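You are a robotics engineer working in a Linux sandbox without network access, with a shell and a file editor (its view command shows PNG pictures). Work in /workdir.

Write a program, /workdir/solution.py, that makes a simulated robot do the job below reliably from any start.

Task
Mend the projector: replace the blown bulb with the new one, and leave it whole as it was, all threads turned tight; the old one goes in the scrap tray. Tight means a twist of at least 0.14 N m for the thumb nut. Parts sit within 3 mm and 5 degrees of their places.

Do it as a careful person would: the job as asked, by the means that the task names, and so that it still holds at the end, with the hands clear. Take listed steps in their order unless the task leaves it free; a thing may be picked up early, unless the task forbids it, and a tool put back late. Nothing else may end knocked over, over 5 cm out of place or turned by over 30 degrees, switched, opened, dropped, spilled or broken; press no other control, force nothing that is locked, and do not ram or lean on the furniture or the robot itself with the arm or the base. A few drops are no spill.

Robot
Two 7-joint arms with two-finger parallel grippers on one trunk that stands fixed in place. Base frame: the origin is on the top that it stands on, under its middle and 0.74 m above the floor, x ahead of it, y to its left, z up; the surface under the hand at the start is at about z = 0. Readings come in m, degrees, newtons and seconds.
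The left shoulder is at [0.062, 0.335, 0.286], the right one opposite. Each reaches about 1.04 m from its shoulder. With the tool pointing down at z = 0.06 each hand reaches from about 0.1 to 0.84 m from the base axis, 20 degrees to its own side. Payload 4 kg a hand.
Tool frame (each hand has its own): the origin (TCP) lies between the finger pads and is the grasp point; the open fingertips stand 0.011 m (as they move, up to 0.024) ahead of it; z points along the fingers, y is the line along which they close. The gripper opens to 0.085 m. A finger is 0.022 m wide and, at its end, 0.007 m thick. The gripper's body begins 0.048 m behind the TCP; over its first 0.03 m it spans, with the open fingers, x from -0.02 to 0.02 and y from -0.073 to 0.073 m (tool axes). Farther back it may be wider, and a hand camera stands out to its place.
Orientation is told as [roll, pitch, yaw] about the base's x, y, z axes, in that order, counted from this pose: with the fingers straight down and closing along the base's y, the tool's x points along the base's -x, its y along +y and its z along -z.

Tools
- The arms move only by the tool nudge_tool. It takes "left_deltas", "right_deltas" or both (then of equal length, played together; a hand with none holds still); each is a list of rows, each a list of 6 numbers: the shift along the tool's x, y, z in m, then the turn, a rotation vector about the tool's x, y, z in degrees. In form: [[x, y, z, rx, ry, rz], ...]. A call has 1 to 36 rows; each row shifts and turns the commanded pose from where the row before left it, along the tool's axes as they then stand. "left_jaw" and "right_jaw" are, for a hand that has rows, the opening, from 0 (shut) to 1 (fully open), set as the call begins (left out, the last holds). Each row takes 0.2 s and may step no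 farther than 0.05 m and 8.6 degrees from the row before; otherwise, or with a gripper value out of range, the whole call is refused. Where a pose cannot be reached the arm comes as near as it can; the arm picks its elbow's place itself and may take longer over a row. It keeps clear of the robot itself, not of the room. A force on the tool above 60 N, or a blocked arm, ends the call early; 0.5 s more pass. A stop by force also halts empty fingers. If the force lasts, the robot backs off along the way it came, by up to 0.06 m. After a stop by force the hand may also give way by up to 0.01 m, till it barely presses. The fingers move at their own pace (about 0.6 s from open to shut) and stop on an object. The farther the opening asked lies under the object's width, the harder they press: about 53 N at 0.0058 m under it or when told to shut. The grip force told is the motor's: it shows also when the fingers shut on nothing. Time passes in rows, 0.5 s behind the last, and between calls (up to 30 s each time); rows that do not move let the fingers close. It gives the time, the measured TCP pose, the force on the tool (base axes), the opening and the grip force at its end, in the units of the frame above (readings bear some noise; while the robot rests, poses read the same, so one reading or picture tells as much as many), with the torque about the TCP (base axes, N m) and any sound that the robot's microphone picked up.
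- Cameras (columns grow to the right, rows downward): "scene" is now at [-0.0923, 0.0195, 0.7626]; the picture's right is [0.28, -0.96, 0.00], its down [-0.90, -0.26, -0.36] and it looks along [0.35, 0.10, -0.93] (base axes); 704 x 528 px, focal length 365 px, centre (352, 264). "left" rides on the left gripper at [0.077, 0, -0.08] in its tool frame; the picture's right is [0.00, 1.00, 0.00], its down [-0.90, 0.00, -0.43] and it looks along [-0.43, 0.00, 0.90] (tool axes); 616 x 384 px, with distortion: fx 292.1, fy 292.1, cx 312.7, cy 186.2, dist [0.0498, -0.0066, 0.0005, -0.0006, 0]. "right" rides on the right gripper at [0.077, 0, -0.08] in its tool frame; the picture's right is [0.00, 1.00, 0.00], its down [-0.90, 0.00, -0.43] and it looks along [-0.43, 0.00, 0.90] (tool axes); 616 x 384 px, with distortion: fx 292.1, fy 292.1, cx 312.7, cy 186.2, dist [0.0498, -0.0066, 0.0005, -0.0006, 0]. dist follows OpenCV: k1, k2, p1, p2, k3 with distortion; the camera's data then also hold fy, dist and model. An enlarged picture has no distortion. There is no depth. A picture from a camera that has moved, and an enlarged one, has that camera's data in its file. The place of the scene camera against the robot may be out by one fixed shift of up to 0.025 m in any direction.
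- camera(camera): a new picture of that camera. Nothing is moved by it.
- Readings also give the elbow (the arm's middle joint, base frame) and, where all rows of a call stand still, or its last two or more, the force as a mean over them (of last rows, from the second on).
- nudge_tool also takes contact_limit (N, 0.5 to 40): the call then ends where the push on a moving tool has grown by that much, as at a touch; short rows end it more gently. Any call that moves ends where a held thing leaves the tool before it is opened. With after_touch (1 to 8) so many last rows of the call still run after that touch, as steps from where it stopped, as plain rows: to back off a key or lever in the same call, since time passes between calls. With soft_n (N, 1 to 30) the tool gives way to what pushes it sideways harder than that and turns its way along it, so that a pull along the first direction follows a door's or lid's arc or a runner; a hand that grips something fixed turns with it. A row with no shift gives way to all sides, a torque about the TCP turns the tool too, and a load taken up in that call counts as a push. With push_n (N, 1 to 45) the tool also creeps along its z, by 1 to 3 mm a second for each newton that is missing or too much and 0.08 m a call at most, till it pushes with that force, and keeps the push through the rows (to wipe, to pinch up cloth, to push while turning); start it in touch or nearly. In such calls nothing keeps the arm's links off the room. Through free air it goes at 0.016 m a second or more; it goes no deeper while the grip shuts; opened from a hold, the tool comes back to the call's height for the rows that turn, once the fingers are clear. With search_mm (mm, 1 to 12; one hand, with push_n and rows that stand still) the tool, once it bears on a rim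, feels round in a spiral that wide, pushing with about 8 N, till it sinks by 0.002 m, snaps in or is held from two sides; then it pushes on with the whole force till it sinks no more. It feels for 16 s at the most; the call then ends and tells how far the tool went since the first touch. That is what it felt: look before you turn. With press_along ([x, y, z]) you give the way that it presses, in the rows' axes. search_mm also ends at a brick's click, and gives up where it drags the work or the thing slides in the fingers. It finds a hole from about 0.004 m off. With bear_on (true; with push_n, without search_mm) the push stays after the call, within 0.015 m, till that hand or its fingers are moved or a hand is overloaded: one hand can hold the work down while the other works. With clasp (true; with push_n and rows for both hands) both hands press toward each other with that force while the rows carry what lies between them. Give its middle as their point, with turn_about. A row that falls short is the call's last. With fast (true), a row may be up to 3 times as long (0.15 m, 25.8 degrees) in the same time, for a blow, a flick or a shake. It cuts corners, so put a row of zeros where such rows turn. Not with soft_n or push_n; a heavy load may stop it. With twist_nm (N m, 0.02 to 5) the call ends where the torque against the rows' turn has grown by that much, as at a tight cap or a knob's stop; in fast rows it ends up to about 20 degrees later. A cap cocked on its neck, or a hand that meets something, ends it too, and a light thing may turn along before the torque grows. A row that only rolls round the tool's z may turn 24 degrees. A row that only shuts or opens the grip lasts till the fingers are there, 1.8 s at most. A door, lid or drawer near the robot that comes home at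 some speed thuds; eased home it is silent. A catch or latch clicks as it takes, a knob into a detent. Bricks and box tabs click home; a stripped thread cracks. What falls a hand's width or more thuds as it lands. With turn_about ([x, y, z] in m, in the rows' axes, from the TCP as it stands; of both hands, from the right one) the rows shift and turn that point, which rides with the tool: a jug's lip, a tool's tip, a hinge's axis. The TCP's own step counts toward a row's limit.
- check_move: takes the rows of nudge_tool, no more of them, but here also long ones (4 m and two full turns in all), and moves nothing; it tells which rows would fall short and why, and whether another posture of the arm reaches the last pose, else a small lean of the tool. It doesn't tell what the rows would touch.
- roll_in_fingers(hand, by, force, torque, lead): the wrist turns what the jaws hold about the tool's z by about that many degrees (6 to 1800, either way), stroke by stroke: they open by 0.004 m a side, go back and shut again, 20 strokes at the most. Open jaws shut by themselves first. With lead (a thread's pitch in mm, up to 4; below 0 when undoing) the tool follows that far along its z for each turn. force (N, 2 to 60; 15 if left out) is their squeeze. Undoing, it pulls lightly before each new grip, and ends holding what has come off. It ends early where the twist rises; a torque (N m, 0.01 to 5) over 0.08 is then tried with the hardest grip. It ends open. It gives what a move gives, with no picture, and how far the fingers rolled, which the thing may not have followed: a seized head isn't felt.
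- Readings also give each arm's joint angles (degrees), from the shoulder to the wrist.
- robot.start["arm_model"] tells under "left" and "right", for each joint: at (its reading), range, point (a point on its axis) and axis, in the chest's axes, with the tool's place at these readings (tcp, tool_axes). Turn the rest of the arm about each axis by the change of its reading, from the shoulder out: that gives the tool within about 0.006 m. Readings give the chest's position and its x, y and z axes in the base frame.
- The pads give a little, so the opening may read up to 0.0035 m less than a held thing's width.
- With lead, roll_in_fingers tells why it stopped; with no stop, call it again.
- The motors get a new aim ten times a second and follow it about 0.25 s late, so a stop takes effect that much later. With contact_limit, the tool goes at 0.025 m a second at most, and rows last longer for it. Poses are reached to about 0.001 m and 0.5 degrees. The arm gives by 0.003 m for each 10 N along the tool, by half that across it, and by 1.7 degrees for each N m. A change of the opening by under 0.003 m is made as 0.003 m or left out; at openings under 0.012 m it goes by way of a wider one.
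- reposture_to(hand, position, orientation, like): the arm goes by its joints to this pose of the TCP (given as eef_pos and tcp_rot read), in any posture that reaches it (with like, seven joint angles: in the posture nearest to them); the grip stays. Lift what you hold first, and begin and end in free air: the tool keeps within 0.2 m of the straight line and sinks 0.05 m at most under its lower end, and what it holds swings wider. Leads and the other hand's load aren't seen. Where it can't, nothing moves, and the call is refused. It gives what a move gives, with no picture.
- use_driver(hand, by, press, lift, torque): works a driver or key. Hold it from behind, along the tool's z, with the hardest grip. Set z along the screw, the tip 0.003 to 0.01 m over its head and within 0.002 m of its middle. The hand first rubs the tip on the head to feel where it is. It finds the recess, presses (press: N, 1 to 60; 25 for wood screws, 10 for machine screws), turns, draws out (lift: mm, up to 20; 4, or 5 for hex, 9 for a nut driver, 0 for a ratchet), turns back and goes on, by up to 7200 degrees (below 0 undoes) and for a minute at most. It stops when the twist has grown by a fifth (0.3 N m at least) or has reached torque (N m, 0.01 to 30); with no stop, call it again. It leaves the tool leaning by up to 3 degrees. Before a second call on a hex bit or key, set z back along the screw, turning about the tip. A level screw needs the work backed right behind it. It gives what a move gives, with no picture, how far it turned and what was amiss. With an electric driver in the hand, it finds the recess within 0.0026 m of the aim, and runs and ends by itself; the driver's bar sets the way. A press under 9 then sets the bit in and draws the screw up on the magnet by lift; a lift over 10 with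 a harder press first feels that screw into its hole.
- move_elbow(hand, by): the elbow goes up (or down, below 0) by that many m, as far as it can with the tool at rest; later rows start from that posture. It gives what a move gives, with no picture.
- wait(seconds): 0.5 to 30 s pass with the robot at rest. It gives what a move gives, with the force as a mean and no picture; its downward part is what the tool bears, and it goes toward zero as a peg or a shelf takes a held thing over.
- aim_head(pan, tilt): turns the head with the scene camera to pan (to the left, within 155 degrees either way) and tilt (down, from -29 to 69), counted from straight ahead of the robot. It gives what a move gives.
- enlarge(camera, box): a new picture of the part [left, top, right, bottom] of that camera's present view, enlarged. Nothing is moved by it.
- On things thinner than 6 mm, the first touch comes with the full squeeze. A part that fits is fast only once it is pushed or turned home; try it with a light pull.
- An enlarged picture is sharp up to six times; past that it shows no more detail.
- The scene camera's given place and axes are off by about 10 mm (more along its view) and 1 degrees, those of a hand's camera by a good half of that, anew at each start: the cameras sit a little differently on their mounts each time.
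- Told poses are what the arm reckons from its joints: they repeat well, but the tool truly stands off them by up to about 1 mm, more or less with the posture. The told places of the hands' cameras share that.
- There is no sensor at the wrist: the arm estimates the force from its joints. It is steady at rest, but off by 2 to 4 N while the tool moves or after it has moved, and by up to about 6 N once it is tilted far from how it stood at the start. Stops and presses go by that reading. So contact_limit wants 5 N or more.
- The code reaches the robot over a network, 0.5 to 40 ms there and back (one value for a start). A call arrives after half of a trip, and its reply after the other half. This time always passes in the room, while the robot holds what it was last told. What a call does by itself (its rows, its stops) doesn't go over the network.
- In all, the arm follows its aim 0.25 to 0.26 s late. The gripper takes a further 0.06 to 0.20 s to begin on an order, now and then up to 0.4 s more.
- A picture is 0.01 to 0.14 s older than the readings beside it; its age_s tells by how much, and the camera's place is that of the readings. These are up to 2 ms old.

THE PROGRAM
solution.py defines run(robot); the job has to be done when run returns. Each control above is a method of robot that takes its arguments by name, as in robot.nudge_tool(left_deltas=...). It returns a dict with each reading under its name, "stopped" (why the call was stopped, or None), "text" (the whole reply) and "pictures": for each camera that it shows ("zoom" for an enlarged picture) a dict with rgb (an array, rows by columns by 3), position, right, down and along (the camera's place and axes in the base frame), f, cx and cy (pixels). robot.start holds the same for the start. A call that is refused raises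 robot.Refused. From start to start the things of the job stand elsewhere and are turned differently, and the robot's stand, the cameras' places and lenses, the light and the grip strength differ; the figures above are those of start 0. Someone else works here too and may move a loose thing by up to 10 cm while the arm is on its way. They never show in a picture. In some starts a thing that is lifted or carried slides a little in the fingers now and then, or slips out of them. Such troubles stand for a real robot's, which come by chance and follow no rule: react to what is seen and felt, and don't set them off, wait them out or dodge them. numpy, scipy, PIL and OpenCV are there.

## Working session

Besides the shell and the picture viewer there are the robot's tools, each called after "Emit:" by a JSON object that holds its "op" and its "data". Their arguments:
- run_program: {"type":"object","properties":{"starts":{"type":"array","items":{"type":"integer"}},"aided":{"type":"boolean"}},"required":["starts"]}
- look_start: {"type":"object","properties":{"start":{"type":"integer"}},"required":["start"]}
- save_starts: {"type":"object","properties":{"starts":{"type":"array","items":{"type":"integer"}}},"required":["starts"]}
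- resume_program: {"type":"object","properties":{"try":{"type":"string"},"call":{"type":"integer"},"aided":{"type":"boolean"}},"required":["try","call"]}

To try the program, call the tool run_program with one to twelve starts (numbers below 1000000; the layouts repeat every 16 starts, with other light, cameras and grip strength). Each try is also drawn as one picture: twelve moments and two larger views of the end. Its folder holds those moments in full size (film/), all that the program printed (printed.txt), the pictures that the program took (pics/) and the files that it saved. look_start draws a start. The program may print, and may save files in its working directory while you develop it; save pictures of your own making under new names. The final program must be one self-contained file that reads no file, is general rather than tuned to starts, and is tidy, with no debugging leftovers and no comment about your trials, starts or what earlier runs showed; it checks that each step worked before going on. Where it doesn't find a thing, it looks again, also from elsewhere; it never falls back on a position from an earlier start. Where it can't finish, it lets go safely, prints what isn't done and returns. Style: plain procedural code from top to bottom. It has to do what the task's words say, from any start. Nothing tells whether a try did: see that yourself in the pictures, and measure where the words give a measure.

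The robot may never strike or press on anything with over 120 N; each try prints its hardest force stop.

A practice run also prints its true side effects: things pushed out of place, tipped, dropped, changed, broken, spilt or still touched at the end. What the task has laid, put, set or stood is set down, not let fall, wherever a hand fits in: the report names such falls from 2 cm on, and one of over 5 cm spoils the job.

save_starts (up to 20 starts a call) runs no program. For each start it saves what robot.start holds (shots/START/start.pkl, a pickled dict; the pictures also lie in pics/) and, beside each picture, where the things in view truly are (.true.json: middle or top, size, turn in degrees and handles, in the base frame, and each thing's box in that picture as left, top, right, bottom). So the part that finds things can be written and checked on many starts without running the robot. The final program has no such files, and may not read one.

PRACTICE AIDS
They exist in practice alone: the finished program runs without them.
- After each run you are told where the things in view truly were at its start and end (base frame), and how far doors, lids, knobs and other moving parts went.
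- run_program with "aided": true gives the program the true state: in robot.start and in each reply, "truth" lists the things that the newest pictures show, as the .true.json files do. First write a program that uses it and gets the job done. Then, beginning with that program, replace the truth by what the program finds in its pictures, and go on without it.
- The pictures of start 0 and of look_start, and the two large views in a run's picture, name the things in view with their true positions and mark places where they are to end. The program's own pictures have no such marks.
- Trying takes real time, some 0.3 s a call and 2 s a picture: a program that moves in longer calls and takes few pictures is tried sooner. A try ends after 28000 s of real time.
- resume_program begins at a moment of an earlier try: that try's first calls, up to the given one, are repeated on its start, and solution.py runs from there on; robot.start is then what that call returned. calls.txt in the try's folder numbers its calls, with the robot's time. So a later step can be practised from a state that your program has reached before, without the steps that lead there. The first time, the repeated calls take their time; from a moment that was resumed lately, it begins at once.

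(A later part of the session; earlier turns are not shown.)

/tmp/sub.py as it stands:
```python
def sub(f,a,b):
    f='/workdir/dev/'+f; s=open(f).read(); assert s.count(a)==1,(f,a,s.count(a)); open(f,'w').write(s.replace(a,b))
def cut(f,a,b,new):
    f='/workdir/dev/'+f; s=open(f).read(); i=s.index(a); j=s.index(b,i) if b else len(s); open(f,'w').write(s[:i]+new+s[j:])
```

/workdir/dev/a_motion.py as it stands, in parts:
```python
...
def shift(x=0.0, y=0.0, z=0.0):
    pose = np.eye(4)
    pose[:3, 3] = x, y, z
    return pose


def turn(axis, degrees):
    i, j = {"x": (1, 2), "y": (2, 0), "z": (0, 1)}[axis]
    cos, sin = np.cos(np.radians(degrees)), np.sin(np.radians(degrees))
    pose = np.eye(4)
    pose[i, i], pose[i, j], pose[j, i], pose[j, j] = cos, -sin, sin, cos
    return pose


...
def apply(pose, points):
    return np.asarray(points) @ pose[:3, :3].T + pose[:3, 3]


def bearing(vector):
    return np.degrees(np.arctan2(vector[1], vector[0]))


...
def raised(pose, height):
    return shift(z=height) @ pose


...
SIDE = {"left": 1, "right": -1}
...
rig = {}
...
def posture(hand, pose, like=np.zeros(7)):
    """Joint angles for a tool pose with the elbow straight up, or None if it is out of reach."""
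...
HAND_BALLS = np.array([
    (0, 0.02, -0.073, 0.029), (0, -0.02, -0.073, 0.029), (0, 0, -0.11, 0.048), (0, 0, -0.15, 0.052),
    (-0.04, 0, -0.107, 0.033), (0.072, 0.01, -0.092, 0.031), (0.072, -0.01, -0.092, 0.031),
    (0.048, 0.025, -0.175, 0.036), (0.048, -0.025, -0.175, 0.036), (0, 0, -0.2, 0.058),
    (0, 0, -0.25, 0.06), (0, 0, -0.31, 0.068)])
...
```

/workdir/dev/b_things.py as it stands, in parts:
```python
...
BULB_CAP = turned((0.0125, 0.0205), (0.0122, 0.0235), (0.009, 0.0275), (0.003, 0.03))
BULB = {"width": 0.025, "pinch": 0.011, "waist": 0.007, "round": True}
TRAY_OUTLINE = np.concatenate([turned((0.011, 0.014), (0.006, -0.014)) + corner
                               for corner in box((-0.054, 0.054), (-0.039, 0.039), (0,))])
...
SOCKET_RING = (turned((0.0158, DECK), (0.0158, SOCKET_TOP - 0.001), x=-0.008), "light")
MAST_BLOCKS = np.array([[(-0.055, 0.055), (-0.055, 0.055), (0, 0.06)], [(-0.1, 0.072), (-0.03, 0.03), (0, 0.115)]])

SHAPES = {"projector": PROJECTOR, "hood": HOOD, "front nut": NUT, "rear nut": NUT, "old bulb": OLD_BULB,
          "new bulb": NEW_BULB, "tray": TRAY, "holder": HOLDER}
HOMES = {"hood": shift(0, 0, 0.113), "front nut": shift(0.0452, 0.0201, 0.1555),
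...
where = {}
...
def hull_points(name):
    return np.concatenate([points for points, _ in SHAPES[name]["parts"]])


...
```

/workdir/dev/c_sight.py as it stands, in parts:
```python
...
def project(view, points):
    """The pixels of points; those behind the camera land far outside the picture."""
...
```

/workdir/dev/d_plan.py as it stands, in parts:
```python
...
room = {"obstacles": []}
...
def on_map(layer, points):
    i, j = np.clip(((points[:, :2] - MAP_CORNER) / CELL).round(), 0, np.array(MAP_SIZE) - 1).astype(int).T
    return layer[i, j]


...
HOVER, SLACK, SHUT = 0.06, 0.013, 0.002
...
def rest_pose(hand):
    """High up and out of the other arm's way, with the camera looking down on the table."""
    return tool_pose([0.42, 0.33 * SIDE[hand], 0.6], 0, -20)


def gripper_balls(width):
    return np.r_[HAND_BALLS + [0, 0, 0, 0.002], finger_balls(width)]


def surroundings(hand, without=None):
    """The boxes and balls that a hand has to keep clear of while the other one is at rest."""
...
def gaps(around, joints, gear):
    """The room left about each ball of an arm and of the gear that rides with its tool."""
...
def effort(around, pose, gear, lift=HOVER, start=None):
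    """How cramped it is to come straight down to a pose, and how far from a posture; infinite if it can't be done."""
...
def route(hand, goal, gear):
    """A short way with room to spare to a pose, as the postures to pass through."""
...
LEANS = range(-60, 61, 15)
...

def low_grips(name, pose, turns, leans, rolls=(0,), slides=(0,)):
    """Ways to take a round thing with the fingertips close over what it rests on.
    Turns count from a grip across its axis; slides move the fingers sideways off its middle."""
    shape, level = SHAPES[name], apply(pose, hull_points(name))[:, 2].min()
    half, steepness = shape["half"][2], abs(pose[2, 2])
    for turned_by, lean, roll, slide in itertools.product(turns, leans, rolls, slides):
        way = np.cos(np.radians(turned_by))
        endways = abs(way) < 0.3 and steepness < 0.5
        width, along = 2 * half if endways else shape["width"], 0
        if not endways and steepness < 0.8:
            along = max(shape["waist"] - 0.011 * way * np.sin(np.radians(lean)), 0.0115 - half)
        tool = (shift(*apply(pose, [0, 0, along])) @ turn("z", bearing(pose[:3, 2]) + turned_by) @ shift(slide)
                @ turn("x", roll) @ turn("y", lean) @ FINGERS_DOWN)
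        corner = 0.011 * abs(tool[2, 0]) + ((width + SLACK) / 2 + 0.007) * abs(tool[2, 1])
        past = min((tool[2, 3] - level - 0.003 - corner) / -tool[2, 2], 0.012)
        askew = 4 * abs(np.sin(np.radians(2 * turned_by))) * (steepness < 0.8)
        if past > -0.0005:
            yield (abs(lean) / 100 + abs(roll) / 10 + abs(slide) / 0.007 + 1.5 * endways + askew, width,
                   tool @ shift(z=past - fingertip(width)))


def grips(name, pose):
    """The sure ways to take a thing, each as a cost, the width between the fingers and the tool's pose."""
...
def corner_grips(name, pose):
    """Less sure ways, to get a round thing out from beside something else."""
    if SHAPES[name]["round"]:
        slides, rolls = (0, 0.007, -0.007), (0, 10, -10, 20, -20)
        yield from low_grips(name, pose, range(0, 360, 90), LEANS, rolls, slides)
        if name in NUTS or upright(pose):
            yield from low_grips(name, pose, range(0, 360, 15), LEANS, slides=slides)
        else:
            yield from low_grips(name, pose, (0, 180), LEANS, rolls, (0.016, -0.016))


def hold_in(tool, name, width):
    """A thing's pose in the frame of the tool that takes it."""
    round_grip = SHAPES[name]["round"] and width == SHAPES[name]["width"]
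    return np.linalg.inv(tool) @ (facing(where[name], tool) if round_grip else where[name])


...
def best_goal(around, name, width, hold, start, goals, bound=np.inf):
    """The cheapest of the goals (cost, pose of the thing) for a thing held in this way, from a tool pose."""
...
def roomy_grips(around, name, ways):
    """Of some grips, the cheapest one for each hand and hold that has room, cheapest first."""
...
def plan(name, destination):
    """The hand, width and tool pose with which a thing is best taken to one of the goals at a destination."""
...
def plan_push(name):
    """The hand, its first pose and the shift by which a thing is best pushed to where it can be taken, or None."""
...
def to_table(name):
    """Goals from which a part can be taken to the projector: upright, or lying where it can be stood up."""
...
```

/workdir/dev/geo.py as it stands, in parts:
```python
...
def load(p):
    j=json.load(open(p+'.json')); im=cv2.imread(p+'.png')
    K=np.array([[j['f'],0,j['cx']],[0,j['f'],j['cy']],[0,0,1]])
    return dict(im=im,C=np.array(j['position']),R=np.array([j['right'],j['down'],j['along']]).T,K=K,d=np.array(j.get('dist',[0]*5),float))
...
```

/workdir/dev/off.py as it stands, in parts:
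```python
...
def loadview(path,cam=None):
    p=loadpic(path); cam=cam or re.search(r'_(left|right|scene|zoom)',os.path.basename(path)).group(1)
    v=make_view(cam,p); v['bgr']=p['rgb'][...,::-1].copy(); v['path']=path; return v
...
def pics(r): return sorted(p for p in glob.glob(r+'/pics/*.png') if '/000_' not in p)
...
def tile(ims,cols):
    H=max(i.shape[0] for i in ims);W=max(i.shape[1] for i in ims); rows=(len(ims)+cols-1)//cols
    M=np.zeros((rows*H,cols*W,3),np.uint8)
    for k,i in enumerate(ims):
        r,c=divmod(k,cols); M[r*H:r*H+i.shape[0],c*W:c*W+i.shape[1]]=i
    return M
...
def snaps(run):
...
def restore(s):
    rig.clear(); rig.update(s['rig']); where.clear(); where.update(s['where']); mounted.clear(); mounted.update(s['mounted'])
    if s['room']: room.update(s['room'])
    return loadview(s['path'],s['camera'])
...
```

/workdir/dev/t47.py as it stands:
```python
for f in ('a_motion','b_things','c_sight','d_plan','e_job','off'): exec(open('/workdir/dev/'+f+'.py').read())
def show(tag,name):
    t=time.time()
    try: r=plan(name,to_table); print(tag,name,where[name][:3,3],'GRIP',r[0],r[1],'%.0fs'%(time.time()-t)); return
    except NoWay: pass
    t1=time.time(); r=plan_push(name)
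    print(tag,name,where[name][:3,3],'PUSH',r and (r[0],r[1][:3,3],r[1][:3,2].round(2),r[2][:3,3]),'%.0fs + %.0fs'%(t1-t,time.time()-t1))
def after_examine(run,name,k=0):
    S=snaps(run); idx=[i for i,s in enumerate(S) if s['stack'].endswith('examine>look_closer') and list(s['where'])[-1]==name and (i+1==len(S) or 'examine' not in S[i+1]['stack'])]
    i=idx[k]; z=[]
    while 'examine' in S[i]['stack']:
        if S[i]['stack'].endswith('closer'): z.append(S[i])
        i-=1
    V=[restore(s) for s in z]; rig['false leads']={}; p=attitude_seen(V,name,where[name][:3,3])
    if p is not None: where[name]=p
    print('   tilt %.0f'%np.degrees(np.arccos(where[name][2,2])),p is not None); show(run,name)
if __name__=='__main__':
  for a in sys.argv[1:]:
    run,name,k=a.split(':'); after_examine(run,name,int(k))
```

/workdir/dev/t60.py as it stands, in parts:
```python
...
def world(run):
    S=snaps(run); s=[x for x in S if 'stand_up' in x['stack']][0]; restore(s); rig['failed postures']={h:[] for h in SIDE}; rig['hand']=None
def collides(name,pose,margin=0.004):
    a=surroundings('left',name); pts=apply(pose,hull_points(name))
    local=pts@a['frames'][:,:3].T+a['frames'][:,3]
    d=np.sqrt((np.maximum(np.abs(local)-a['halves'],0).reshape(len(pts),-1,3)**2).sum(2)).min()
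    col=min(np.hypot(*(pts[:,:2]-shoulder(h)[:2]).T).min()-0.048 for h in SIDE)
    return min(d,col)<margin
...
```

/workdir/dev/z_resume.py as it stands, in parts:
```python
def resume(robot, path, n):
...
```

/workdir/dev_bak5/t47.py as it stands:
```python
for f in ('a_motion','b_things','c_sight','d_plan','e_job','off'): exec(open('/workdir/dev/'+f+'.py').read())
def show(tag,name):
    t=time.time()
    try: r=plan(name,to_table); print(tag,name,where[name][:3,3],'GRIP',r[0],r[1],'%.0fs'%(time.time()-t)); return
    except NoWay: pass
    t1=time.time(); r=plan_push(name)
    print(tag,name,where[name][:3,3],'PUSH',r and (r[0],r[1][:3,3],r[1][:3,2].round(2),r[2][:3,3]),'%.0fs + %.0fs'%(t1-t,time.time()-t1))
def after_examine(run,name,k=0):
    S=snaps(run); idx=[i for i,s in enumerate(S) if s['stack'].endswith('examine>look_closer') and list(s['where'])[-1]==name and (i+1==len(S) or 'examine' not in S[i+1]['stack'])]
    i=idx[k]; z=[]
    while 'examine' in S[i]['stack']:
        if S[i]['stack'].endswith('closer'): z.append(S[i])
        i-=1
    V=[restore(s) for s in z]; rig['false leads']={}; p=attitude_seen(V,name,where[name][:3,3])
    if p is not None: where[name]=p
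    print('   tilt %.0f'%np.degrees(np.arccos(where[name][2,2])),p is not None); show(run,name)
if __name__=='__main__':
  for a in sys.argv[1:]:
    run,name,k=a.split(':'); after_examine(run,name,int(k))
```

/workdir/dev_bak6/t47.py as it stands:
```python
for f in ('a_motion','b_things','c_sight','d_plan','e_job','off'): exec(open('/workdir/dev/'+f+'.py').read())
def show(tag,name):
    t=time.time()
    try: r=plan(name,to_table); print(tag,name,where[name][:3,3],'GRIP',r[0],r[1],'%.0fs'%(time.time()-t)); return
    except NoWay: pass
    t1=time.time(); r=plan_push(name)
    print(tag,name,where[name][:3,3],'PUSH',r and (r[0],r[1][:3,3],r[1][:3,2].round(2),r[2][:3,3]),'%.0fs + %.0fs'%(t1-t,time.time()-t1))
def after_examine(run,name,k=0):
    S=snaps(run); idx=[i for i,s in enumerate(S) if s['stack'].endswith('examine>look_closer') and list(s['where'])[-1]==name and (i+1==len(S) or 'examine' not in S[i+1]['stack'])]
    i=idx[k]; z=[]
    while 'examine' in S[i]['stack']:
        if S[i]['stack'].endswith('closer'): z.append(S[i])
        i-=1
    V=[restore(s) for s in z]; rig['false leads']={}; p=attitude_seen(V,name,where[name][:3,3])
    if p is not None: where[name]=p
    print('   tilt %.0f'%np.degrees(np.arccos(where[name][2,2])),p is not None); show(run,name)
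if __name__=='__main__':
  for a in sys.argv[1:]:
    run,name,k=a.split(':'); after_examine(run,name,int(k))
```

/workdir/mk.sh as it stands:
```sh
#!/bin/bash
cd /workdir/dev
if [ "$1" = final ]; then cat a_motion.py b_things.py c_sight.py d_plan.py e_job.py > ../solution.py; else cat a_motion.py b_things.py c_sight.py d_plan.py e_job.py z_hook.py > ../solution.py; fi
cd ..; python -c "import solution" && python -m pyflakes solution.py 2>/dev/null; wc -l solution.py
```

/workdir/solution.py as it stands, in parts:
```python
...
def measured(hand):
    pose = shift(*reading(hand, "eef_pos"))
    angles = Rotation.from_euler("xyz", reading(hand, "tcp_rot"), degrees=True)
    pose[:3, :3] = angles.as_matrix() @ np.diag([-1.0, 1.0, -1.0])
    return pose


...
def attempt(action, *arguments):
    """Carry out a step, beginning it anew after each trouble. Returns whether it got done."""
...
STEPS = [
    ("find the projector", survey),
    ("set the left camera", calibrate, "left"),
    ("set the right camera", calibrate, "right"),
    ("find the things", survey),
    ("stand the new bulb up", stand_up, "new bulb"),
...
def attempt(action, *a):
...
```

```bash
cd /workdir && cat > maps.py <<'E'
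import sys
for f in sys.argv[1:]:
    L=open(f).read().split('\n'); B=[L[i:i+13] for i in range(0,len(L)-12,13)]
    for b in B: print(b[0],b[12])
    for k in range(1,12): print(' | '.join(b[k][4:].ljust(11) for b in B))
E
(OMP_NUM_THREADS=1 python dev/t60.py 025_start112 025_start113 025_start114 025_start115 > /tmp/m1a.txt 2>&1 &
OMP_NUM_THREADS=1 python dev/t60.py 025_start116 025_start117 025_start118 025_start119 > /tmp/m1b.txt 2>&1 & wait); cat /tmp/m1a.txt /tmp/m1b.txt > /tmp/m1.txt; python maps.py /tmp/m1.txt
```

```text
025_start112 0 bulb [ 0.033 -0.246] axis -26 proj [ 0.151 -0.036] 90    18 s
025_start113 1 bulb [0.282 0.123] axis 127 proj [0.15  0.134] -90    7 s
025_start114 2 bulb [0.297 0.174] axis -66 proj [0.15  0.135] -90    7 s
025_start115 3 bulb [ 0.227 -0.221] axis 76 proj [ 0.15  -0.035] 90    12 s
025_start116 4 bulb [-0.005 -0.146] axis -80 proj [ 0.152 -0.035] 90    3 s
025_start117 5 bulb [0.221 0.411] axis -128 proj [0.15  0.134] -90    3 s
025_start118 6 bulb [ 0.271 -0.118] axis -1 proj [ 0.151 -0.035] 90    98 s
025_start119 7 bulb [0.105 0.146] axis -89 proj [ 0.199 -0.014] -90    15 s
    ###     |     ...     |     ...     |     ...     |     ##.     |     ...     |     XXX     |     ##.    
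  .######   |   .......   |   .......   |   pc.....   |   ####...   |   .......   |   XXXpcc.   |   ####.##  
 ..#######  |  .........  |  .........  |  c.......c  |  ##cc.....  |  .........  |  Xpppcc...  |  ####..### 
 ...######  |  .........  |  .........  |  .........  |  ##cc.....  |  .........  |  pcc......  |  ......### 
.....c##### | ........... | ........... | c.......... | ###.c.....c | ........... | ccc........ | .......####
......##### | ........... | ........... | ###........ | ###........ | ........... | cccc....... | .........cX
......##### | ........... | ........... | ###........ | ###........ | ......####. | #######.... | ........cX#
 ......###  |  #########  |  .........  |  ##.......  |  ##.......  |  .....####  |  ######...  |  .......## 
 ......XXX  |  #########  |  ..#######  |  ##.######  |  #........  |  .....####  |  ######...  |  .......## 
  .....cX   |   #######   |   #######   |   #.#####   |   .......   |   ....###   |   #####..   |   ......#  
    c..     |     ###     |     ###     |     ###     |     ...     |     ..c     |     ###     |     ...    
```

```bash
cd /workdir && cat dev/z_resume.py dev/z_push.py && cat > dev/t61.py <<'E'
exec(open('/workdir/dev/t47.py').read().split("if __name__")[0])
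S=snaps('032_start155'); s=[x for x in S if 'stand_up' in x['stack']][0]; restore(s)
F=sorted(pics('/workdir/runs/031_start155'),key=lambda p:int(p.split('/')[-1].split('_')[0]))
ims=[]
for i in (36,38,42):
    v=loadview(F[i]); im=cv2.resize(v['bgr'],None,fx=2,fy=2)
    for r,z,c in ((0.05,0,(0,255,0)),(0.05,0.03,(0,255,255)),(0.05,0.06,(255,0,255))):
        a=np.linspace(0,6.28,90); P=np.c_[r*np.cos(a),r*np.sin(a),np.full(90,z)]
        for u in project(v,P):
            if np.all(np.abs(u)<3000): cv2.circle(im,tuple(int(x*2) for x in u),1,c,-1)
    u=project(v,np.array([[0,0.03,0.02]]))[0]*2; x0=int(np.clip(u[0]-250,0,1232-500)); y0=int(np.clip(u[1]-250,0,768-500))
    ims.append(im[y0:y0+500,x0:x0+500])
cv2.imwrite('/workdir/pics/a.png',tile(ims,3))
E
python dev/t61.py
```

```text
def resume(robot, path, n):
    rm = None
    with open(path, 'rb') as f:
        while 1:
            s = pickle.load(f); rm = s['room'] or rm
            if s['n'] == n: break
    rig.update(s['rig']); rig['robot'] = robot; where.update(s['where']); mounted.update(s['mounted']); room.update(rm)
    command('wait', seconds=0.5)
def run(robot):
    resume(robot, '/workdir/runs/022_start104/snaps.pkl', NUMBER)
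    for name in ('hood', 'front nut', 'new bulb', 'hood', 'rear nut', 'new bulb', 'front nut'):
        def push():
            find(name); before = where[name]; push_clear(name); want = rig['last seen'][name]; find(name)
            print(name, before[:3, 3].round(3), 'meant', want[:2, 3].round(3), 'now', where[name][:3, 3].round(3), 'up %.2f' % where[name][2, 2])
        attempt(push)
    for _, action, *arguments in STEPS[8:11]:
        attempt(action, *arguments)
```

View /workdir/pics/a.png

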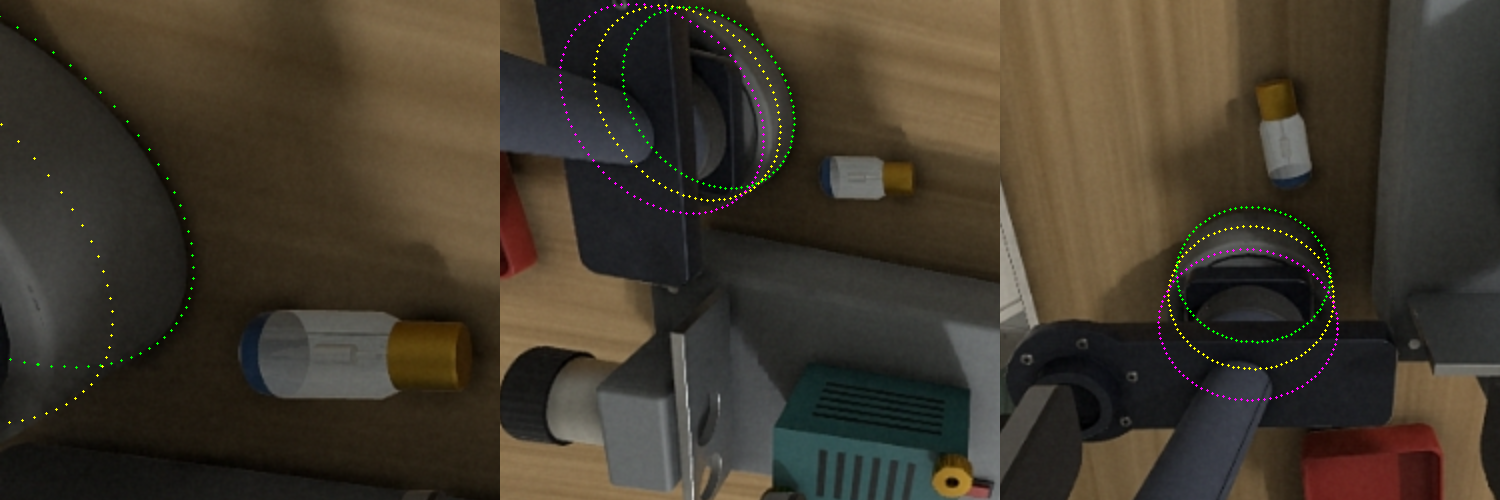

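```bash
cd /workdir && grep -n "MAST_BLOCKS" dev/[a-e]_*.py | cut -c1-170; python - <<'E'
exec(open('/tmp/sub.py').read())
sub('b_things.py','''MAST_BLOCKS = np.array([[(-0.055, 0.055), (-0.055, 0.055), (0, 0.06)], [(-0.1, 0.072), (-0.03, 0.03), (0, 0.115)]])
''','''MAST_BLOCKS = np.array([
    [(-0.046, 0.046), (-0.046, 0.046), (0, 0.06)], [(-0.028, 0.028), (-0.054, 0.054), (0, 0.06)],
    [(-0.1, 0.072), (-0.03, 0.03), (0, 0.115)]])
''')
sub('b_things.py','''BULB = {"width": 0.025, "pinch": 0.011, "waist": 0.007, "round": True}
''','''BULB = {"width": 0.025, "pinch": 0.011, "waist": 0.007, "ends": ((0.02, 0.025), (-0.024, 0.02)), "round": True}
''')
sub('d_plan.py','''def low_grips(name, pose, turns, leans, rolls=(0,), slides=(0,)):
    """Ways to take a round thing with the fingertips close over what it rests on.
    Turns count from a grip across its axis; slides move the fingers sideways off its middle."""
''','''def low_grips(name, pose, turns, leans, rolls=(0,), slides=(0,), end=None):
    """Ways to take a round thing with the fingertips close over what it rests on.
    Turns count from a grip across its axis; slides move the fingers sideways off its middle;
    an end is a place along its axis and its width there."""
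''')
sub('d_plan.py','''        if not endways and steepness < 0.8:
            along''','''        if end:
            along, width = end
        elif not endways and steepness < 0.8:
            along''')
sub('d_plan.py','''            yield from low_grips(name, pose, (0, 180), LEANS, rolls, (0.016, -0.016))
''','''            yield from low_grips(name, pose, (0, 180), LEANS, rolls, (0.016, -0.016))
            for end in BULB["ends"]:
                yield from low_grips(name, pose, (0, 180), range(-30, 31, 10), rolls, end=end)
''')
E
cat > maps.sh <<'E'
(OMP_NUM_THREADS=1 python dev/t60.py 025_start112 025_start115 025_start118 > /tmp/m1a.txt 2>&1 &
OMP_NUM_THREADS=1 python dev/t60.py  025_start119 027_start138 032_start155 027_start143 > /tmp/m1b.txt 2>&1 & wait); cat /tmp/m1a.txt /tmp/m1b.txt > /tmp/m1.txt; python maps.py /tmp/m1.txt
E
bash maps.sh; python dev/t59.py 2>&1 | grep "^31"
```

```text
dev/b_things.py:61:MAST_BLOCKS = np.array([[(-0.055, 0.055), (-0.055, 0.055), (0, 0.06)], [(-0.1, 0.072), (-0.03, 0.03), (0, 0.115)]])
dev/d_plan.py:25:    balls = np.concatenate([MAST_BALLS, cover(MAST_BLOCKS, 0.03), robot_balls("left"), robot_balls("right")]
dev/d_plan.py:108:    for pose, blocks in standing + [(np.eye(4), MAST_BLOCKS)]:
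dev/d_plan.py:421:        tall = np.vstack([footprints(["projector"]), cover(MAST_BLOCKS, 0.025)[:, :2]]
025_start112 0 bulb [ 0.033 -0.246] axis -26 proj [ 0.151 -0.036] 90    12 s
025_start115 3 bulb [ 0.227 -0.221] axis 76 proj [ 0.15  -0.035] 90    5 s
025_start118 6 bulb [ 0.271 -0.118] axis -1 proj [ 0.151 -0.035] 90    61 s
025_start119 7 bulb [0.105 0.146] axis -89 proj [ 0.199 -0.014] -90    11 s
027_start138 10 bulb [0.069 0.207] axis 137 proj [0.2   0.134] -90    15 s
032_start155 11 bulb [0.017 0.173] axis -78 proj [0.15  0.134] -90    15 s
027_start143 15 bulb [ 0.218 -0.214] axis -175 proj [ 0.15  -0.035] 90    11 s
    ###     |     ...     |     XXc     |     ##.     |     ###     |     ###     |     ccX    
  .######   |   cc.....   |   XXXccc.   |   ####.##   |   c######   |   #######   |   ...cc..  
 ..#######  |  c.......c  |  Xpcccc...  |  ####..###  |  #X#######  |  #########  |  ......... 
 ...######  |  .........  |  ccc......  |  ......###  |  #########  |  #########  |  #........ 
.....c##### | c.......... | ccc........ | .......#### | ###cc...... | ##X.....cX# | ##.........
......##### | ###........ | cccc....... | .........cX | ###........ | #.......cc# | ##.........
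......##### | ###........ | #######.... | ........cc# | ###c....... | cc........# | ##.........
 ......###  |  ##.......  |  ######...  |  ........c  |  #cc......  |  .........  |  #...####. 
 ......cXX  |  ##.######  |  ######...  |  ........#  |  Xc.......  |  .........  |  #...####. 
  .....cc   |   #.#####   |   #####..   |   ......#   |   c......   |   .......   |   ...####  
    c..     |     ###     |     ###     |     ...     |     ...     |     ...     |     .##    
31 new bulb [0.0202 0.0977 0.0125] PUSH None 3s + 6s
```

```bash
cd /workdir && cat > dev/t62.py <<'E'
exec(open('/workdir/dev/t60.py').read().split("if __name__=='__main__':\n  for run")[0])
world('032_start155'); name='new bulb'
where[name]=shift(0.0202,0.0977,0.0125)@turn('z',bearing([0.1541,-0.9881]))@turn('y',90)
around={h:surroundings(h,name) for h in SIDE}
print('roomy',[(round(c,1),h,w) for c,h,w,t in roomy_grips(around,name,corner_grips(name,where[name]))])
res=[]
for h in SIDE:
  for c,w,t in list(grips(name,where[name]))+list(corner_grips(name,where[name])):
    worst=(1,None); before=None
    for ht in (0,.03,.06):
        j=posture(h,raised(t,ht))
        if j is None: worst=(-9,None); break
        g=gaps(around[h],j,gripper_balls(w+SLACK)); worst=min(worst,(g.min(),int(g.argmin()),ht),key=lambda a:a[0])
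    if worst[1] is not None: res.append((worst,h,w,t[:3,3].round(3),t[:3,2].round(2),t[:3,0].round(1),posture(h,t).round()))
res.sort(key=lambda r:-r[0][0])
for h in SIDE:
  for r in [r for r in res if r[1]==h][:8]: print('%.1f'%(1e3*r[0][0]),r[0][1:],*r[1:])
print(len(HAND_BALLS),len(gripper_balls(.03)))
E
python dev/t62.py
```

```text
roomy []
-8.2 (11, 0) left 0.025 [0.017 0.097 0.031] [ 0.17  0.03 -0.98] [-0.2  1.   0. ] [112.  31.   0. 141.  34.  16. 116.]
-11.0 (26, 0) left 0.06 [0.018 0.097 0.023] [ 0.17  0.03 -0.98] [1.  0.2 0.2] [ 111.   33.    0.  142.   38.   14. -158.]
-11.0 (25, 0) left 0.06 [0.018 0.097 0.023] [ 0.17  0.03 -0.98] [-1.  -0.2 -0.2] [111.  33.   0. 142.  38.  14.  22.]
-12.1 (11, 0) left 0.025 [0.011 0.105 0.034] [ 0.34  0.05 -0.94] [-0.2  1.   0. ] [123.  34.   0. 137.  34.  27. 106.]
-14.0 (11, 0) left 0.06 [0.024 0.098 0.024] [ 0.26  0.04 -0.97] [1.  0.1 0.3] [ 115.   34.    0.  140.   40.   19. -164.]
-14.0 (11, 0) left 0.06 [0.024 0.098 0.024] [ 0.26  0.04 -0.97] [-1.  -0.1 -0.3] [115.  34.   0. 140.  40.  19.  16.]
-14.7 (11, 0) left 0.025 [0.018 0.09  0.031] [ 0.17  0.03 -0.98] [-0.2  1.   0. ] [111.  31.   0. 140.  32.  16. 118.]
-14.7 (11, 0) left 0.025 [0.018 0.09  0.031] [ 0.17  0.03 -0.98] [-0.2  1.   0. ] [111.  31.   0. 140.  32.  16. 118.]
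-2.2 (38, 0) right 0.02 [0.016 0.124 0.029] [ 0.03 -0.17 -0.98] [-0.2  1.  -0.2] [96. 47.  0. 93.  1. 50.  3.]
-4.6 (38, 0) right 0.02 [0.017 0.121 0.027] [ 0.  0. -1.] [-0.2  1.   0. ] [ 96.  42.   0. 105.  -0.  33.   3.]
-4.9 (38, 0) right 0.025 [0.019 0.108 0.029] [ 0.04 -0.26 -0.97] [-0.1  1.  -0.3] [96. 48.  0. 91.  1. 56.  2.]
-6.0 (25, 0) right 0.06 [0.027 0.102 0.029] [ 0.03 -0.17 -0.98] [-1.  -0.2  0. ] [95. 45.  0. 98.  1. 47. 93.]
-6.1 (36, 0) right 0.025 [0.02  0.099 0.029] [ 0.04 -0.26 -0.97] [-0.1  1.  -0.3] [96. 48.  0. 93.  1. 55.  2.]
-6.4 (38, 0) right 0.02 [0.017 0.119 0.029] [-0.03  0.17 -0.98] [-0.2  1.   0.2] [ 95.  38.   0. 116.  -2.  16.   6.]
-6.8 (5, 0) right 0.06 [0.027 0.102 0.029] [ 0.03 -0.17 -0.98] [1.  0.2 0. ] [ 95.  45.   0.  98.   1.  47. -87.]
-7.1 (26, 0) right 0.06 [0.02  0.101 0.029] [ 0.03 -0.17 -0.98] [1.  0.2 0. ] [ 96.  45.   0.  98.   1.  47. -87.]
12 44
```

```bash
cd /workdir && cat > dev/t63.py <<'E'
exec(open('/workdir/dev/t60.py').read().split("if __name__=='__main__':\n  for run")[0])
name='new bulb'; rng=np.random.default_rng(1); cases=[]
RUNS7=['025_start112','025_start115','025_start116','025_start118','025_start119','027_start137','027_start138','032_start155','027_start143']
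def any_grip(ways):
    around={h:surroundings(h,name) for h in SIDE}
    return any(effort(around[h],t,gripper_balls(w+SLACK))<np.inf for c,w,t in ways for h in SIDE)
if __name__=='__main__':
  total=0
  for run in RUNS7:
    world(run); base=where[name].copy(); n=0
    for k in range(330):
        r,a=0.1*np.sqrt(rng.random()),rng.random()*6.283
        p=shift(r*np.cos(a),r*np.sin(a))@base
        if k%2: p=shift(*p[:3,3])@turn('z',rng.random()*360)@turn('y',90)
        where[name]=p
        if collides(name,p,0.006) or min(on_map(l,apply(p,hull_points(name))).min() for _,l in room['obstacles'])<0.015: continue
        total+=1
        if not any_grip(grips(name,p)): cases.append((run,p)); n+=1
    print(run,n,flush=True)
  print(total,len(cases)); pickle.dump(cases,open('/tmp/cases.pkl','wb'))
E
cat > dev/t64.py <<'E'
exec(open('/workdir/dev/t63.py').read().split("if __name__=='__main__':\n  total")[0])
cases=pickle.load(open('/tmp/cases.pkl','rb')); B=(-0.024,0.02)
def old(p):
    yield from low_grips(name,p,range(0,360,90),LEANS,(0,10,-10,20,-20),(0,.007,-.007))
    yield from low_grips(name,p,(0,180),LEANS,(0,10,-10,20,-20),(.016,-.016))
V={'base':lambda p:low_grips(name,p,(0,180),range(-30,31,10),(0,10,-10,20,-20),end=B),
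 'base fine':lambda p:low_grips(name,p,(0,180),range(-30,31,10),range(-20,21,5),end=B),
 'base yaw':lambda p:low_grips(name,p,(0,180,15,-15,165,195),range(-30,31,10),range(-20,21,5),end=B),
 'tip yaw':lambda p:low_grips(name,p,(0,180,15,-15,165,195),range(-30,31,10),range(-20,21,5),end=(0.022,0.025)),
 'mid yaw':lambda p:low_grips(name,p,(0,180,15,-15,165,195),range(-30,31,10),range(-20,21,5),end=(0.0,0.025)),
 'base yaw30':lambda p:low_grips(name,p,(30,-30,150,210),range(-30,31,10),range(-20,21,5),end=B),
 'tip yaw30':lambda p:low_grips(name,p,(30,-30,150,210),range(-30,31,10),range(-20,21,5),end=(0.022,0.025))}
last=None; R=[]
for run,p in cases[int(sys.argv[1])::2]:
    if run!=last: world(run); last=run
    where[name]=p
    if any_grip(old(p)): R.append((run,p,None)); continue
    R.append((run,p,{k:any_grip(f(p)) for k,f in V.items()}))
pickle.dump(R,open('/tmp/res%s.pkl'%sys.argv[1],'wb'))
E
export OMP_NUM_THREADS=1; time python dev/t63.py; time (python dev/t64.py 0 & python dev/t64.py 1; wait); python - <<'E'
import pickle
R=pickle.load(open('/tmp/res0.pkl','rb'))+pickle.load(open('/tmp/res1.pkl','rb')); H=[r[2] for r in R if r[2]]
print(len(R),len(H),{k:sum(h[k] for h in H) for k in H[0]})
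for c in (('base yaw','tip yaw'),('base yaw','tip yaw','mid yaw'),('base yaw','tip yaw','base yaw30','tip yaw30')): print(c,sum(any(h[k] for k in c) for h in H))
E
```

```text
025_start112 21
025_start115 11
025_start116 13
025_start118 41
025_start119 8
027_start137 3
027_start138 24
032_start155 34
027_start143 5
1860 160
160 51 {'base': 26, 'base fine': 30, 'base yaw': 36, 'tip yaw': 11, 'mid yaw': 24, 'base yaw30': 37, 'tip yaw30': 17}
('base yaw', 'tip yaw') 41
('base yaw', 'tip yaw', 'mid yaw') 42
('base yaw', 'tip yaw', 'base yaw30', 'tip yaw30') 46
real	0m23.864s
user	0m23.747s
sys	0m0.064s

real	0m23.147s
user	0m40.918s
sys	0m0.187s
```

```bash
cd /workdir && python - <<'E'
exec(open('/tmp/sub.py').read())
sub('b_things.py','''"waist": 0.007, "ends": ((0.02, 0.025), (-0.024, 0.02)), "round": True}''','''"waist": 0.007, "foot": (0.02, -0.024), "round": True}''')
sub('d_plan.py','''slides=(0,), end=None):
    """Ways to take a round thing with the fingertips close over what it rests on.
    Turns count from a grip across its axis; slides move the fingers sideways off its middle;
    an end is a place along its axis and its width there."""
''','''slides=(0,), by_foot=False):
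    """Ways to take a round thing with the fingertips close over what it rests on.
    Turns count from a grip across its axis; slides move the fingers sideways off its middle."""
''')
sub('d_plan.py','''        if end:
            along, width = end
''','''        if by_foot:
            width, along = shape["foot"]
''')
sub('d_plan.py','''            for end in BULB["ends"]:
                yield from low_grips(name, pose, (0, 180), range(-30, 31, 10), rolls, end=end)
''','''            yield from low_grips(name, pose, (0, 10, -10, 180, 170, -170), range(-30, 31, 10), range(-20, 21, 5),
                                 by_foot=True)
''')
E
cat > dev/t65.py <<'E'
exec(open('/workdir/dev/t63.py').read().split("if __name__=='__main__':\n  total")[0])
R=pickle.load(open('/tmp/res%s.pkl'%sys.argv[1],'rb')); last=None
if sys.argv[1]=='0': R.append(('032_start155',shift(0.0202,0.0977,0.0125)@turn('z',bearing([0.1541,-0.9881]))@turn('y',90),{'x':1}))
for run,p,h in R:
    if h is None: continue
    if run!=last: world(run); last=run
    where[name]=p; t=time.time()
    try:
        hand,w,tool=plan(name,to_table); hold=hold_in(tool,name,w)
        _,g=best_goal(surroundings(hand,name),name,w,hold,tool,to_table(name))
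        try:
            rig['now']=dict(rig['now']); rig['now'][hand+'_joint angles']=posture(hand,rest_pose(hand)); route(hand,raised(tool,HOVER),gripper_balls(w+SLACK)); ok='route'
        except NoWay: ok='NOROUTE'
        r='grip %s %.3f up%.0f %s'%(hand,w,g[2,2],ok)
    except NoWay: r='push' if plan_push(name) else 'NONE'
    print(run[4:],p[:2,3].round(3),'%.0f'%bearing(p[:3,2]),r,'%.0fs'%(time.time()-t),flush=True)
E
export OMP_NUM_THREADS=1; (python dev/t65.py 0 > /tmp/a0 & python dev/t65.py 1 > /tmp/a1; wait); cat /tmp/a0 /tmp/a1 | sort
```

```text
start112 [ 0.06  -0.252] -26 grip left 0.020 up0 route 11s
start112 [ 0.078 -0.247] 88 grip left 0.020 up0 route 10s
start112 [-0.008 -0.28 ] -59 grip left 0.020 up0 route 10s
start112 [-0.011 -0.281] -26 grip left 0.020 up0 route 9s
start112 [-0.02  -0.284] -26 grip left 0.020 up0 route 9s
start112 [-0.024 -0.324] -26 NONE 8s
start112 [-0.025 -0.29 ] -26 grip left 0.020 up0 route 9s
start112 [-0.026 -0.299] 12 grip left 0.020 up0 route 8s
start112 [-0.028 -0.311] -26 grip left 0.020 up0 route 9s
start112 [-0.029 -0.314] -68 grip left 0.020 up0 route 9s
start112 [-0.035 -0.297] -26 grip left 0.020 up0 route 8s
start112 [-0.037 -0.3  ] -50 grip left 0.020 up0 route 10s
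start112 [-0.038 -0.296] -26 grip left 0.020 up0 route 9s
start115 [ 0.304 -0.16 ] 76 grip left 0.020 up0 route 11s
start115 [ 0.305 -0.191] -33 grip left 0.020 up0 route 18s
start116 [ 0.052 -0.086] -80 NONE 11s
start116 [-0.061 -0.076] 165 grip left 0.020 up0 route 13s
start118 [ 0.263 -0.025] 71 NONE 12s
start118 [ 0.264 -0.034] -57 push 13s
start118 [ 0.265 -0.027] 113 grip left 0.020 up0 route 12s
start118 [ 0.312 -0.033] -1 grip left 0.020 up0 route 11s
start118 [ 0.318 -0.045] -1 grip left 0.020 up0 route 16s
start118 [ 0.318 -0.074] -1 grip left 0.020 up0 route 12s
start118 [ 0.318 -0.086] 8 grip left 0.020 up0 route 11s
start118 [ 0.321 -0.045] -1 grip left 0.020 up0 route 16s
start118 [ 0.325 -0.109] -1 grip left 0.020 up0 route 11s
start118 [ 0.333 -0.052] 99 grip left 0.020 up0 route 12s
start118 [ 0.343 -0.085] 94 NONE 11s
start137 [0.21  0.305] 17 push 8s
start138 [-0.007  0.266] 137 grip right 0.020 up0 route 17s
start138 [0.009 0.257] 90 grip right 0.020 up0 route 18s
start138 [0.018 0.27 ] 137 grip right 0.020 up0 route 12s
start138 [0.019 0.276] 137 grip right 0.020 up0 route 13s
start138 [0.023 0.262] 134 grip right 0.020 up0 route 16s
start138 [0.084 0.247] 105 grip right 0.020 up0 route 10s
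start138 [0.104 0.261] -120 NONE 11s
start138 [0.107 0.245] 29 grip right 0.020 up0 route 14s
start138 [0.107 0.272] -152 grip right 0.020 up0 route 10s
start138 [0.108 0.246] -133 grip right 0.020 up0 route 10s
start138 [0.114 0.269] 46 NONE 13s
start138 [0.133 0.253] 178 push 12s
start138 [0.142 0.27 ] 7 NONE 10s
start155 [-0.003  0.259] -78 push 8s
start155 [0.008 0.267] -40 NONE 8s
start155 [0.02  0.098] -81 grip right 0.020 up0 route 8s
start155 [0.026 0.09 ] -78 grip right 0.020 up0 route 9s
start155 [0.033 0.24 ] -114 NONE 8s
start155 [0.038 0.242] -78 NONE 8s
start155 [0.041 0.256] -19 NONE 9s
start155 [0.043 0.092] -78 grip left 0.020 up0 route 10s
start155 [0.046 0.083] -78 grip left 0.020 up0 route 8s
start155 [0.047 0.227] -78 grip right 0.020 up0 route 8s
```

```bash
cd /workdir && ./mk.sh && cat dev/z_resume.py >> solution.py && cat >> solution.py <<'E'
def run(robot):
    resume(robot, '/workdir/runs/032_start155/snaps.pkl', 37)
    rig["aim"] = {hand: measured(hand) for hand in SIDE}
    for _, action, *arguments in STEPS[4:5]:
        attempt(action, *arguments)
E
```

```text
2037 solution.py
```

Emit:
{"op": "resume_program", "data": {"try": "031_start155", "call": 77, "aided": true}}

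```text
start 155: the program ran to its end; ended at 213 s after 43 calls; force stops 0; side effects: none; picture: runs/033_start155/film.png
truly, at the start (base frame, m): lamp hood middle [0.15, 0.135, 0.113], turned 90.0 degrees; new bulb middle [0.019, 0.174, 0.013], turned 103.0 degrees; thumb nut middle [0.17, 0.09, 0.155], turned 90.0 degrees; thumb nut middle [0.13, 0.18, 0.155], turned 90.0 degrees; proj scrap top [0.085, -0.185, 0.004], turned 96.0 degrees; slide projector middle [0.15, 0.086, 0.08], turned 90.0 degrees; bulb holder middle [0.16, 0.345, 0.009], turned 90.0 degrees
truly, at the end (base frame, m): lamp hood middle [0.15, 0.135, 0.113], turned 90.0 degrees; new bulb middle [0.27, -0.111, 0.03], turned 31.0 degrees; thumb nut middle [0.17, 0.09, 0.155], turned 90.0 degrees; thumb nut middle [0.13, 0.18, 0.155], turned 90.0 degrees; proj scrap top [0.085, -0.185, 0.004], turned 96.0 degrees; scrap tray middle [0.085, -0.185, 0.014], turned 96.0 degrees; slide projector middle [0.15, 0.086, 0.08], turned 90.0 degrees
```

```bash
cd /workdir && cut -c1-190 runs/033_start155/log.txt | grep -v ">travel " | head -60; ls runs/033_start155/pics | grep png | tr '\n' ' '
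```

```text
 113.7 run>resume r [15.1, 174.5, 82.8] [0.0, -4.8, 11.3] F[1, 2, 1] M0.09 w73.3 g0 q[95, 41, -4, 92, 10, 47, 86]  
=== STEP stand_up new bulb
 118.9 stand_up>pick_up>reach>travel>set_jaws r [16.1, 172.9, 82.4] [0.0, -4.8, 11.8] F[1, 1, 0] M0.06 w73.3 g0 q[95, 41, -4, 93, 10, 47, 87]  
   pic 1 camera right stand_up>pick_up>reach>look
      sight new bulb moved [ -0.  -11.9  74.6   2.9   0.   -0. ] like 0.91
      TRUE sight new bulb true-mine mm [-0.3  1.3  0.5] yaw -170.0 tilt 90 mine yaw 99 tilt 90
 124.5 stand_up>pick_up>reach>travel>set_jaws r [16.1, 172.8, 82.4] [0.0, -4.8, 11.8] F[1, 1, 0] M0.05 w33.2 g0 q[95, 41, -4, 93, 10, 47, 87]  
 134.7 stand_up>pick_up>reach>travel>set_jaws r [14.5, 124.3, 90.8] [5.2, -10.0, -82.1] F[0, 1, 0] M-0.01 w33.2 g0 q[98, 41, -1, 91, 7, 58, -5]  
   pic 2 camera right stand_up>pick_up>reach>look
      sight new bulb moved [ 0.  -0.7  0.3 -1.6  0.   0. ] like 0.86
      TRUE sight new bulb true-mine mm [0.4 1.8 0.5] yaw -170.0 tilt 90 mine yaw 101 tilt 90
 135.7 stand_up>pick_up>reach>true_up r [13.3, 123.3, 90.7] [5.2, -10.0, -80.3] F[0, 0, 0] M-0.05 w33.2 g0 q[98, 41, -2, 91, 7, 58, -4]  
 138.6 stand_up>pick_up>reach>feel_down r [13.5, 123.3, 30.4] [5.2, -10.1, -80.3] F[0, 1, 1] M0.08 w33.2 g0 q[98, 47, -2, 93, 8, 50, -5]  
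 139.7 stand_up>pick_up>grasp>set_jaws r [13.1, 123.3, 30.6] [5.2, -10.1, -80.3] F[0, 1, 1] M0.07 w19.6 g23 q[98, 47, -2, 93, 8, 51, -5]  
 142.6 stand_up>pick_up>lift r [13.0, 123.5, 90.8] [5.2, -10.1, -80.3] F[0, 1, -1] M-0.17 w19.6 g23 q[98, 41, -2, 91, 8, 58, -4]  
 160.9 stand_up>set_on_table>lower>feel_down r [273.0, -143.5, 45.7] [5.2, -10.1, -100.8] F[-1, 1, 0] M0.10 w19.6 g22 q[53, 31, 2, 131, 19, 26, 11]  
 163.5 stand_up>set_on_table>lower>feel_down r [273.5, -142.4, 30.8] [5.2, -10.0, -100.9] F[1, 1, 1] M-0.13 w19.6 g23 q[54, 33, 3, 132, 20, 23, 10] STOP stopped in row 11 (right hand): the f
      LOWER new bulb 0.2
 164.4 stand_up>set_on_table>let_go>set_jaws r [273.3, -142.9, 30.7] [5.2, -10.0, -100.9] F[0, 0, 0] M-0.13 w32.8 g0 q[54, 33, 3, 132, 20, 23, 10]  
 165.8 stand_up>set_on_table>let_go r [272.9, -143.2, 91.3] [5.2, -9.9, -100.9] F[1, 0, 0] M-0.21 w32.8 g0 q[51, 23, 0, 129, 16, 35, 14]  
   pic 3 camera right stand_up>set_on_table>look
      sight new bulb moved [ 0.   0.2  0.3 -0.4  0.   0. ] like 0.77
      TRUE sight new bulb true-mine mm [ 0.8  1.4 -0.5] yaw 170.0 tilt 90 mine yaw 80 tilt 90
   pic 4 camera right stand_up>find>viewpoints>look
      seek new bulb right [ 0.27  -0.17   0.013]
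      TRUE seek new bulb true-mine mm [ 1.   1.5 -0.5] yaw 170.0 tilt 90 mine yaw 80 tilt 90
 176.8 stand_up>pick_up>reach>travel>set_jaws l [419.9, 330.0, 599.6] [0.1, 20.2, 180.0] F[-1, 1, 0] M-0.04 w37.6 g0 q[1, 0, 2, 55, 0, 105, 0]  
 183.4 stand_up>pick_up>reach>travel>set_jaws l [267.9, -181.1, 88.9] [-0.1, -30.2, 80.7] F[-1, 2, 0] M0.03 w37.6 g0 q[74, 67, -2, 40, 14, 101, 24]  
   pic 5 camera left stand_up>pick_up>reach>look
      sight new bulb moved [ 0.   0.8 -1.5 -0.4  0.   0. ] like 0.86
      TRUE sight new bulb true-mine mm [-0.1  0.1 -0.5] yaw 170.0 tilt 90 mine yaw 81 tilt 90
 184.3 stand_up>pick_up>reach>true_up l [269.3, -179.9, 89.1] [-0.1, -30.2, 80.7] F[-1, 2, 0] M0.06 w37.6 g0 q[74, 67, -2, 40, 14, 101, 24]  
 187.2 stand_up>pick_up>reach>feel_down l [269.5, -179.9, 29.2] [-0.1, -30.3, 80.6] F[-2, 1, 1] M0.04 w37.6 g0 q[74, 72, -2, 41, 14, 95, 22]  
 188.3 stand_up>pick_up>grasp>set_jaws l [269.5, -179.9, 29.2] [-0.1, -30.2, 80.6] F[-2, 1, 1] M0.03 w24.5 g24 q[74, 72, -2, 41, 14, 95, 22]  
 191.2 stand_up>pick_up>lift l [269.7, -180.4, 89.7] [-0.1, -30.2, 80.6] F[-1, 2, 0] M0.00 w24.5 g23 q[74, 67, -2, 40, 14, 101, 24]  
 207.8 stand_up>set_on_table>lower>feel_down l [285.5, -104.5, 55.9] [-0.5, 60.0, 19.5] F[3, 0, 2] M-0.02 w24.5 g23 q[35, 67, 0, 74, -45, 86, 148]  
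 210.6 stand_up>set_on_table>lower>feel_down l [285.7, -104.8, 40.5] [-0.5, 59.9, 19.5] F[3, 1, 3] M-0.07 w24.5 g23 q[36, 68, 0, 73, -46, 85, 149] STOP stopped in row 11 (left hand): the for
      LOWER new bulb -0.4
 211.5 stand_up>set_on_table>let_go>set_jaws l [285.7, -104.8, 40.4] [-0.4, 59.9, 19.5] F[3, 0, 2] M-0.07 w38.4 g0 q[36, 68, 0, 73, -46, 85, 149]  
 212.8 stand_up>set_on_table>let_go l [286.2, -104.3, 100.8] [-0.4, 59.8, 19.6] F[2, 0, 3] M-0.04 w38.4 g0 q[35, 62, -1, 75, -45, 88, 145]  
   pic 6 camera left stand_up>set_on_table>look
      sight new bulb moved [ 1.5 -0.   0.   0.   0.   0. ] like 0.66
      TRUE sight new bulb true-mine mm [-1.4 -1.5  0. ] yaw 31.0 tilt 0 mine yaw 20 tilt 0
   pic 7 camera left stand_up>find>viewpoints>look
      seek new bulb left [ 0.272 -0.11   0.03 ]
      TRUE seek new bulb true-mine mm [-1.6 -1.4  0. ] yaw 31.0 tilt 0 mine yaw 0 tilt 0
092_right.png 097_right.png 104_right.png 119_right.png 120_right.png 129_left.png 144_left.png 145_left.png 
```

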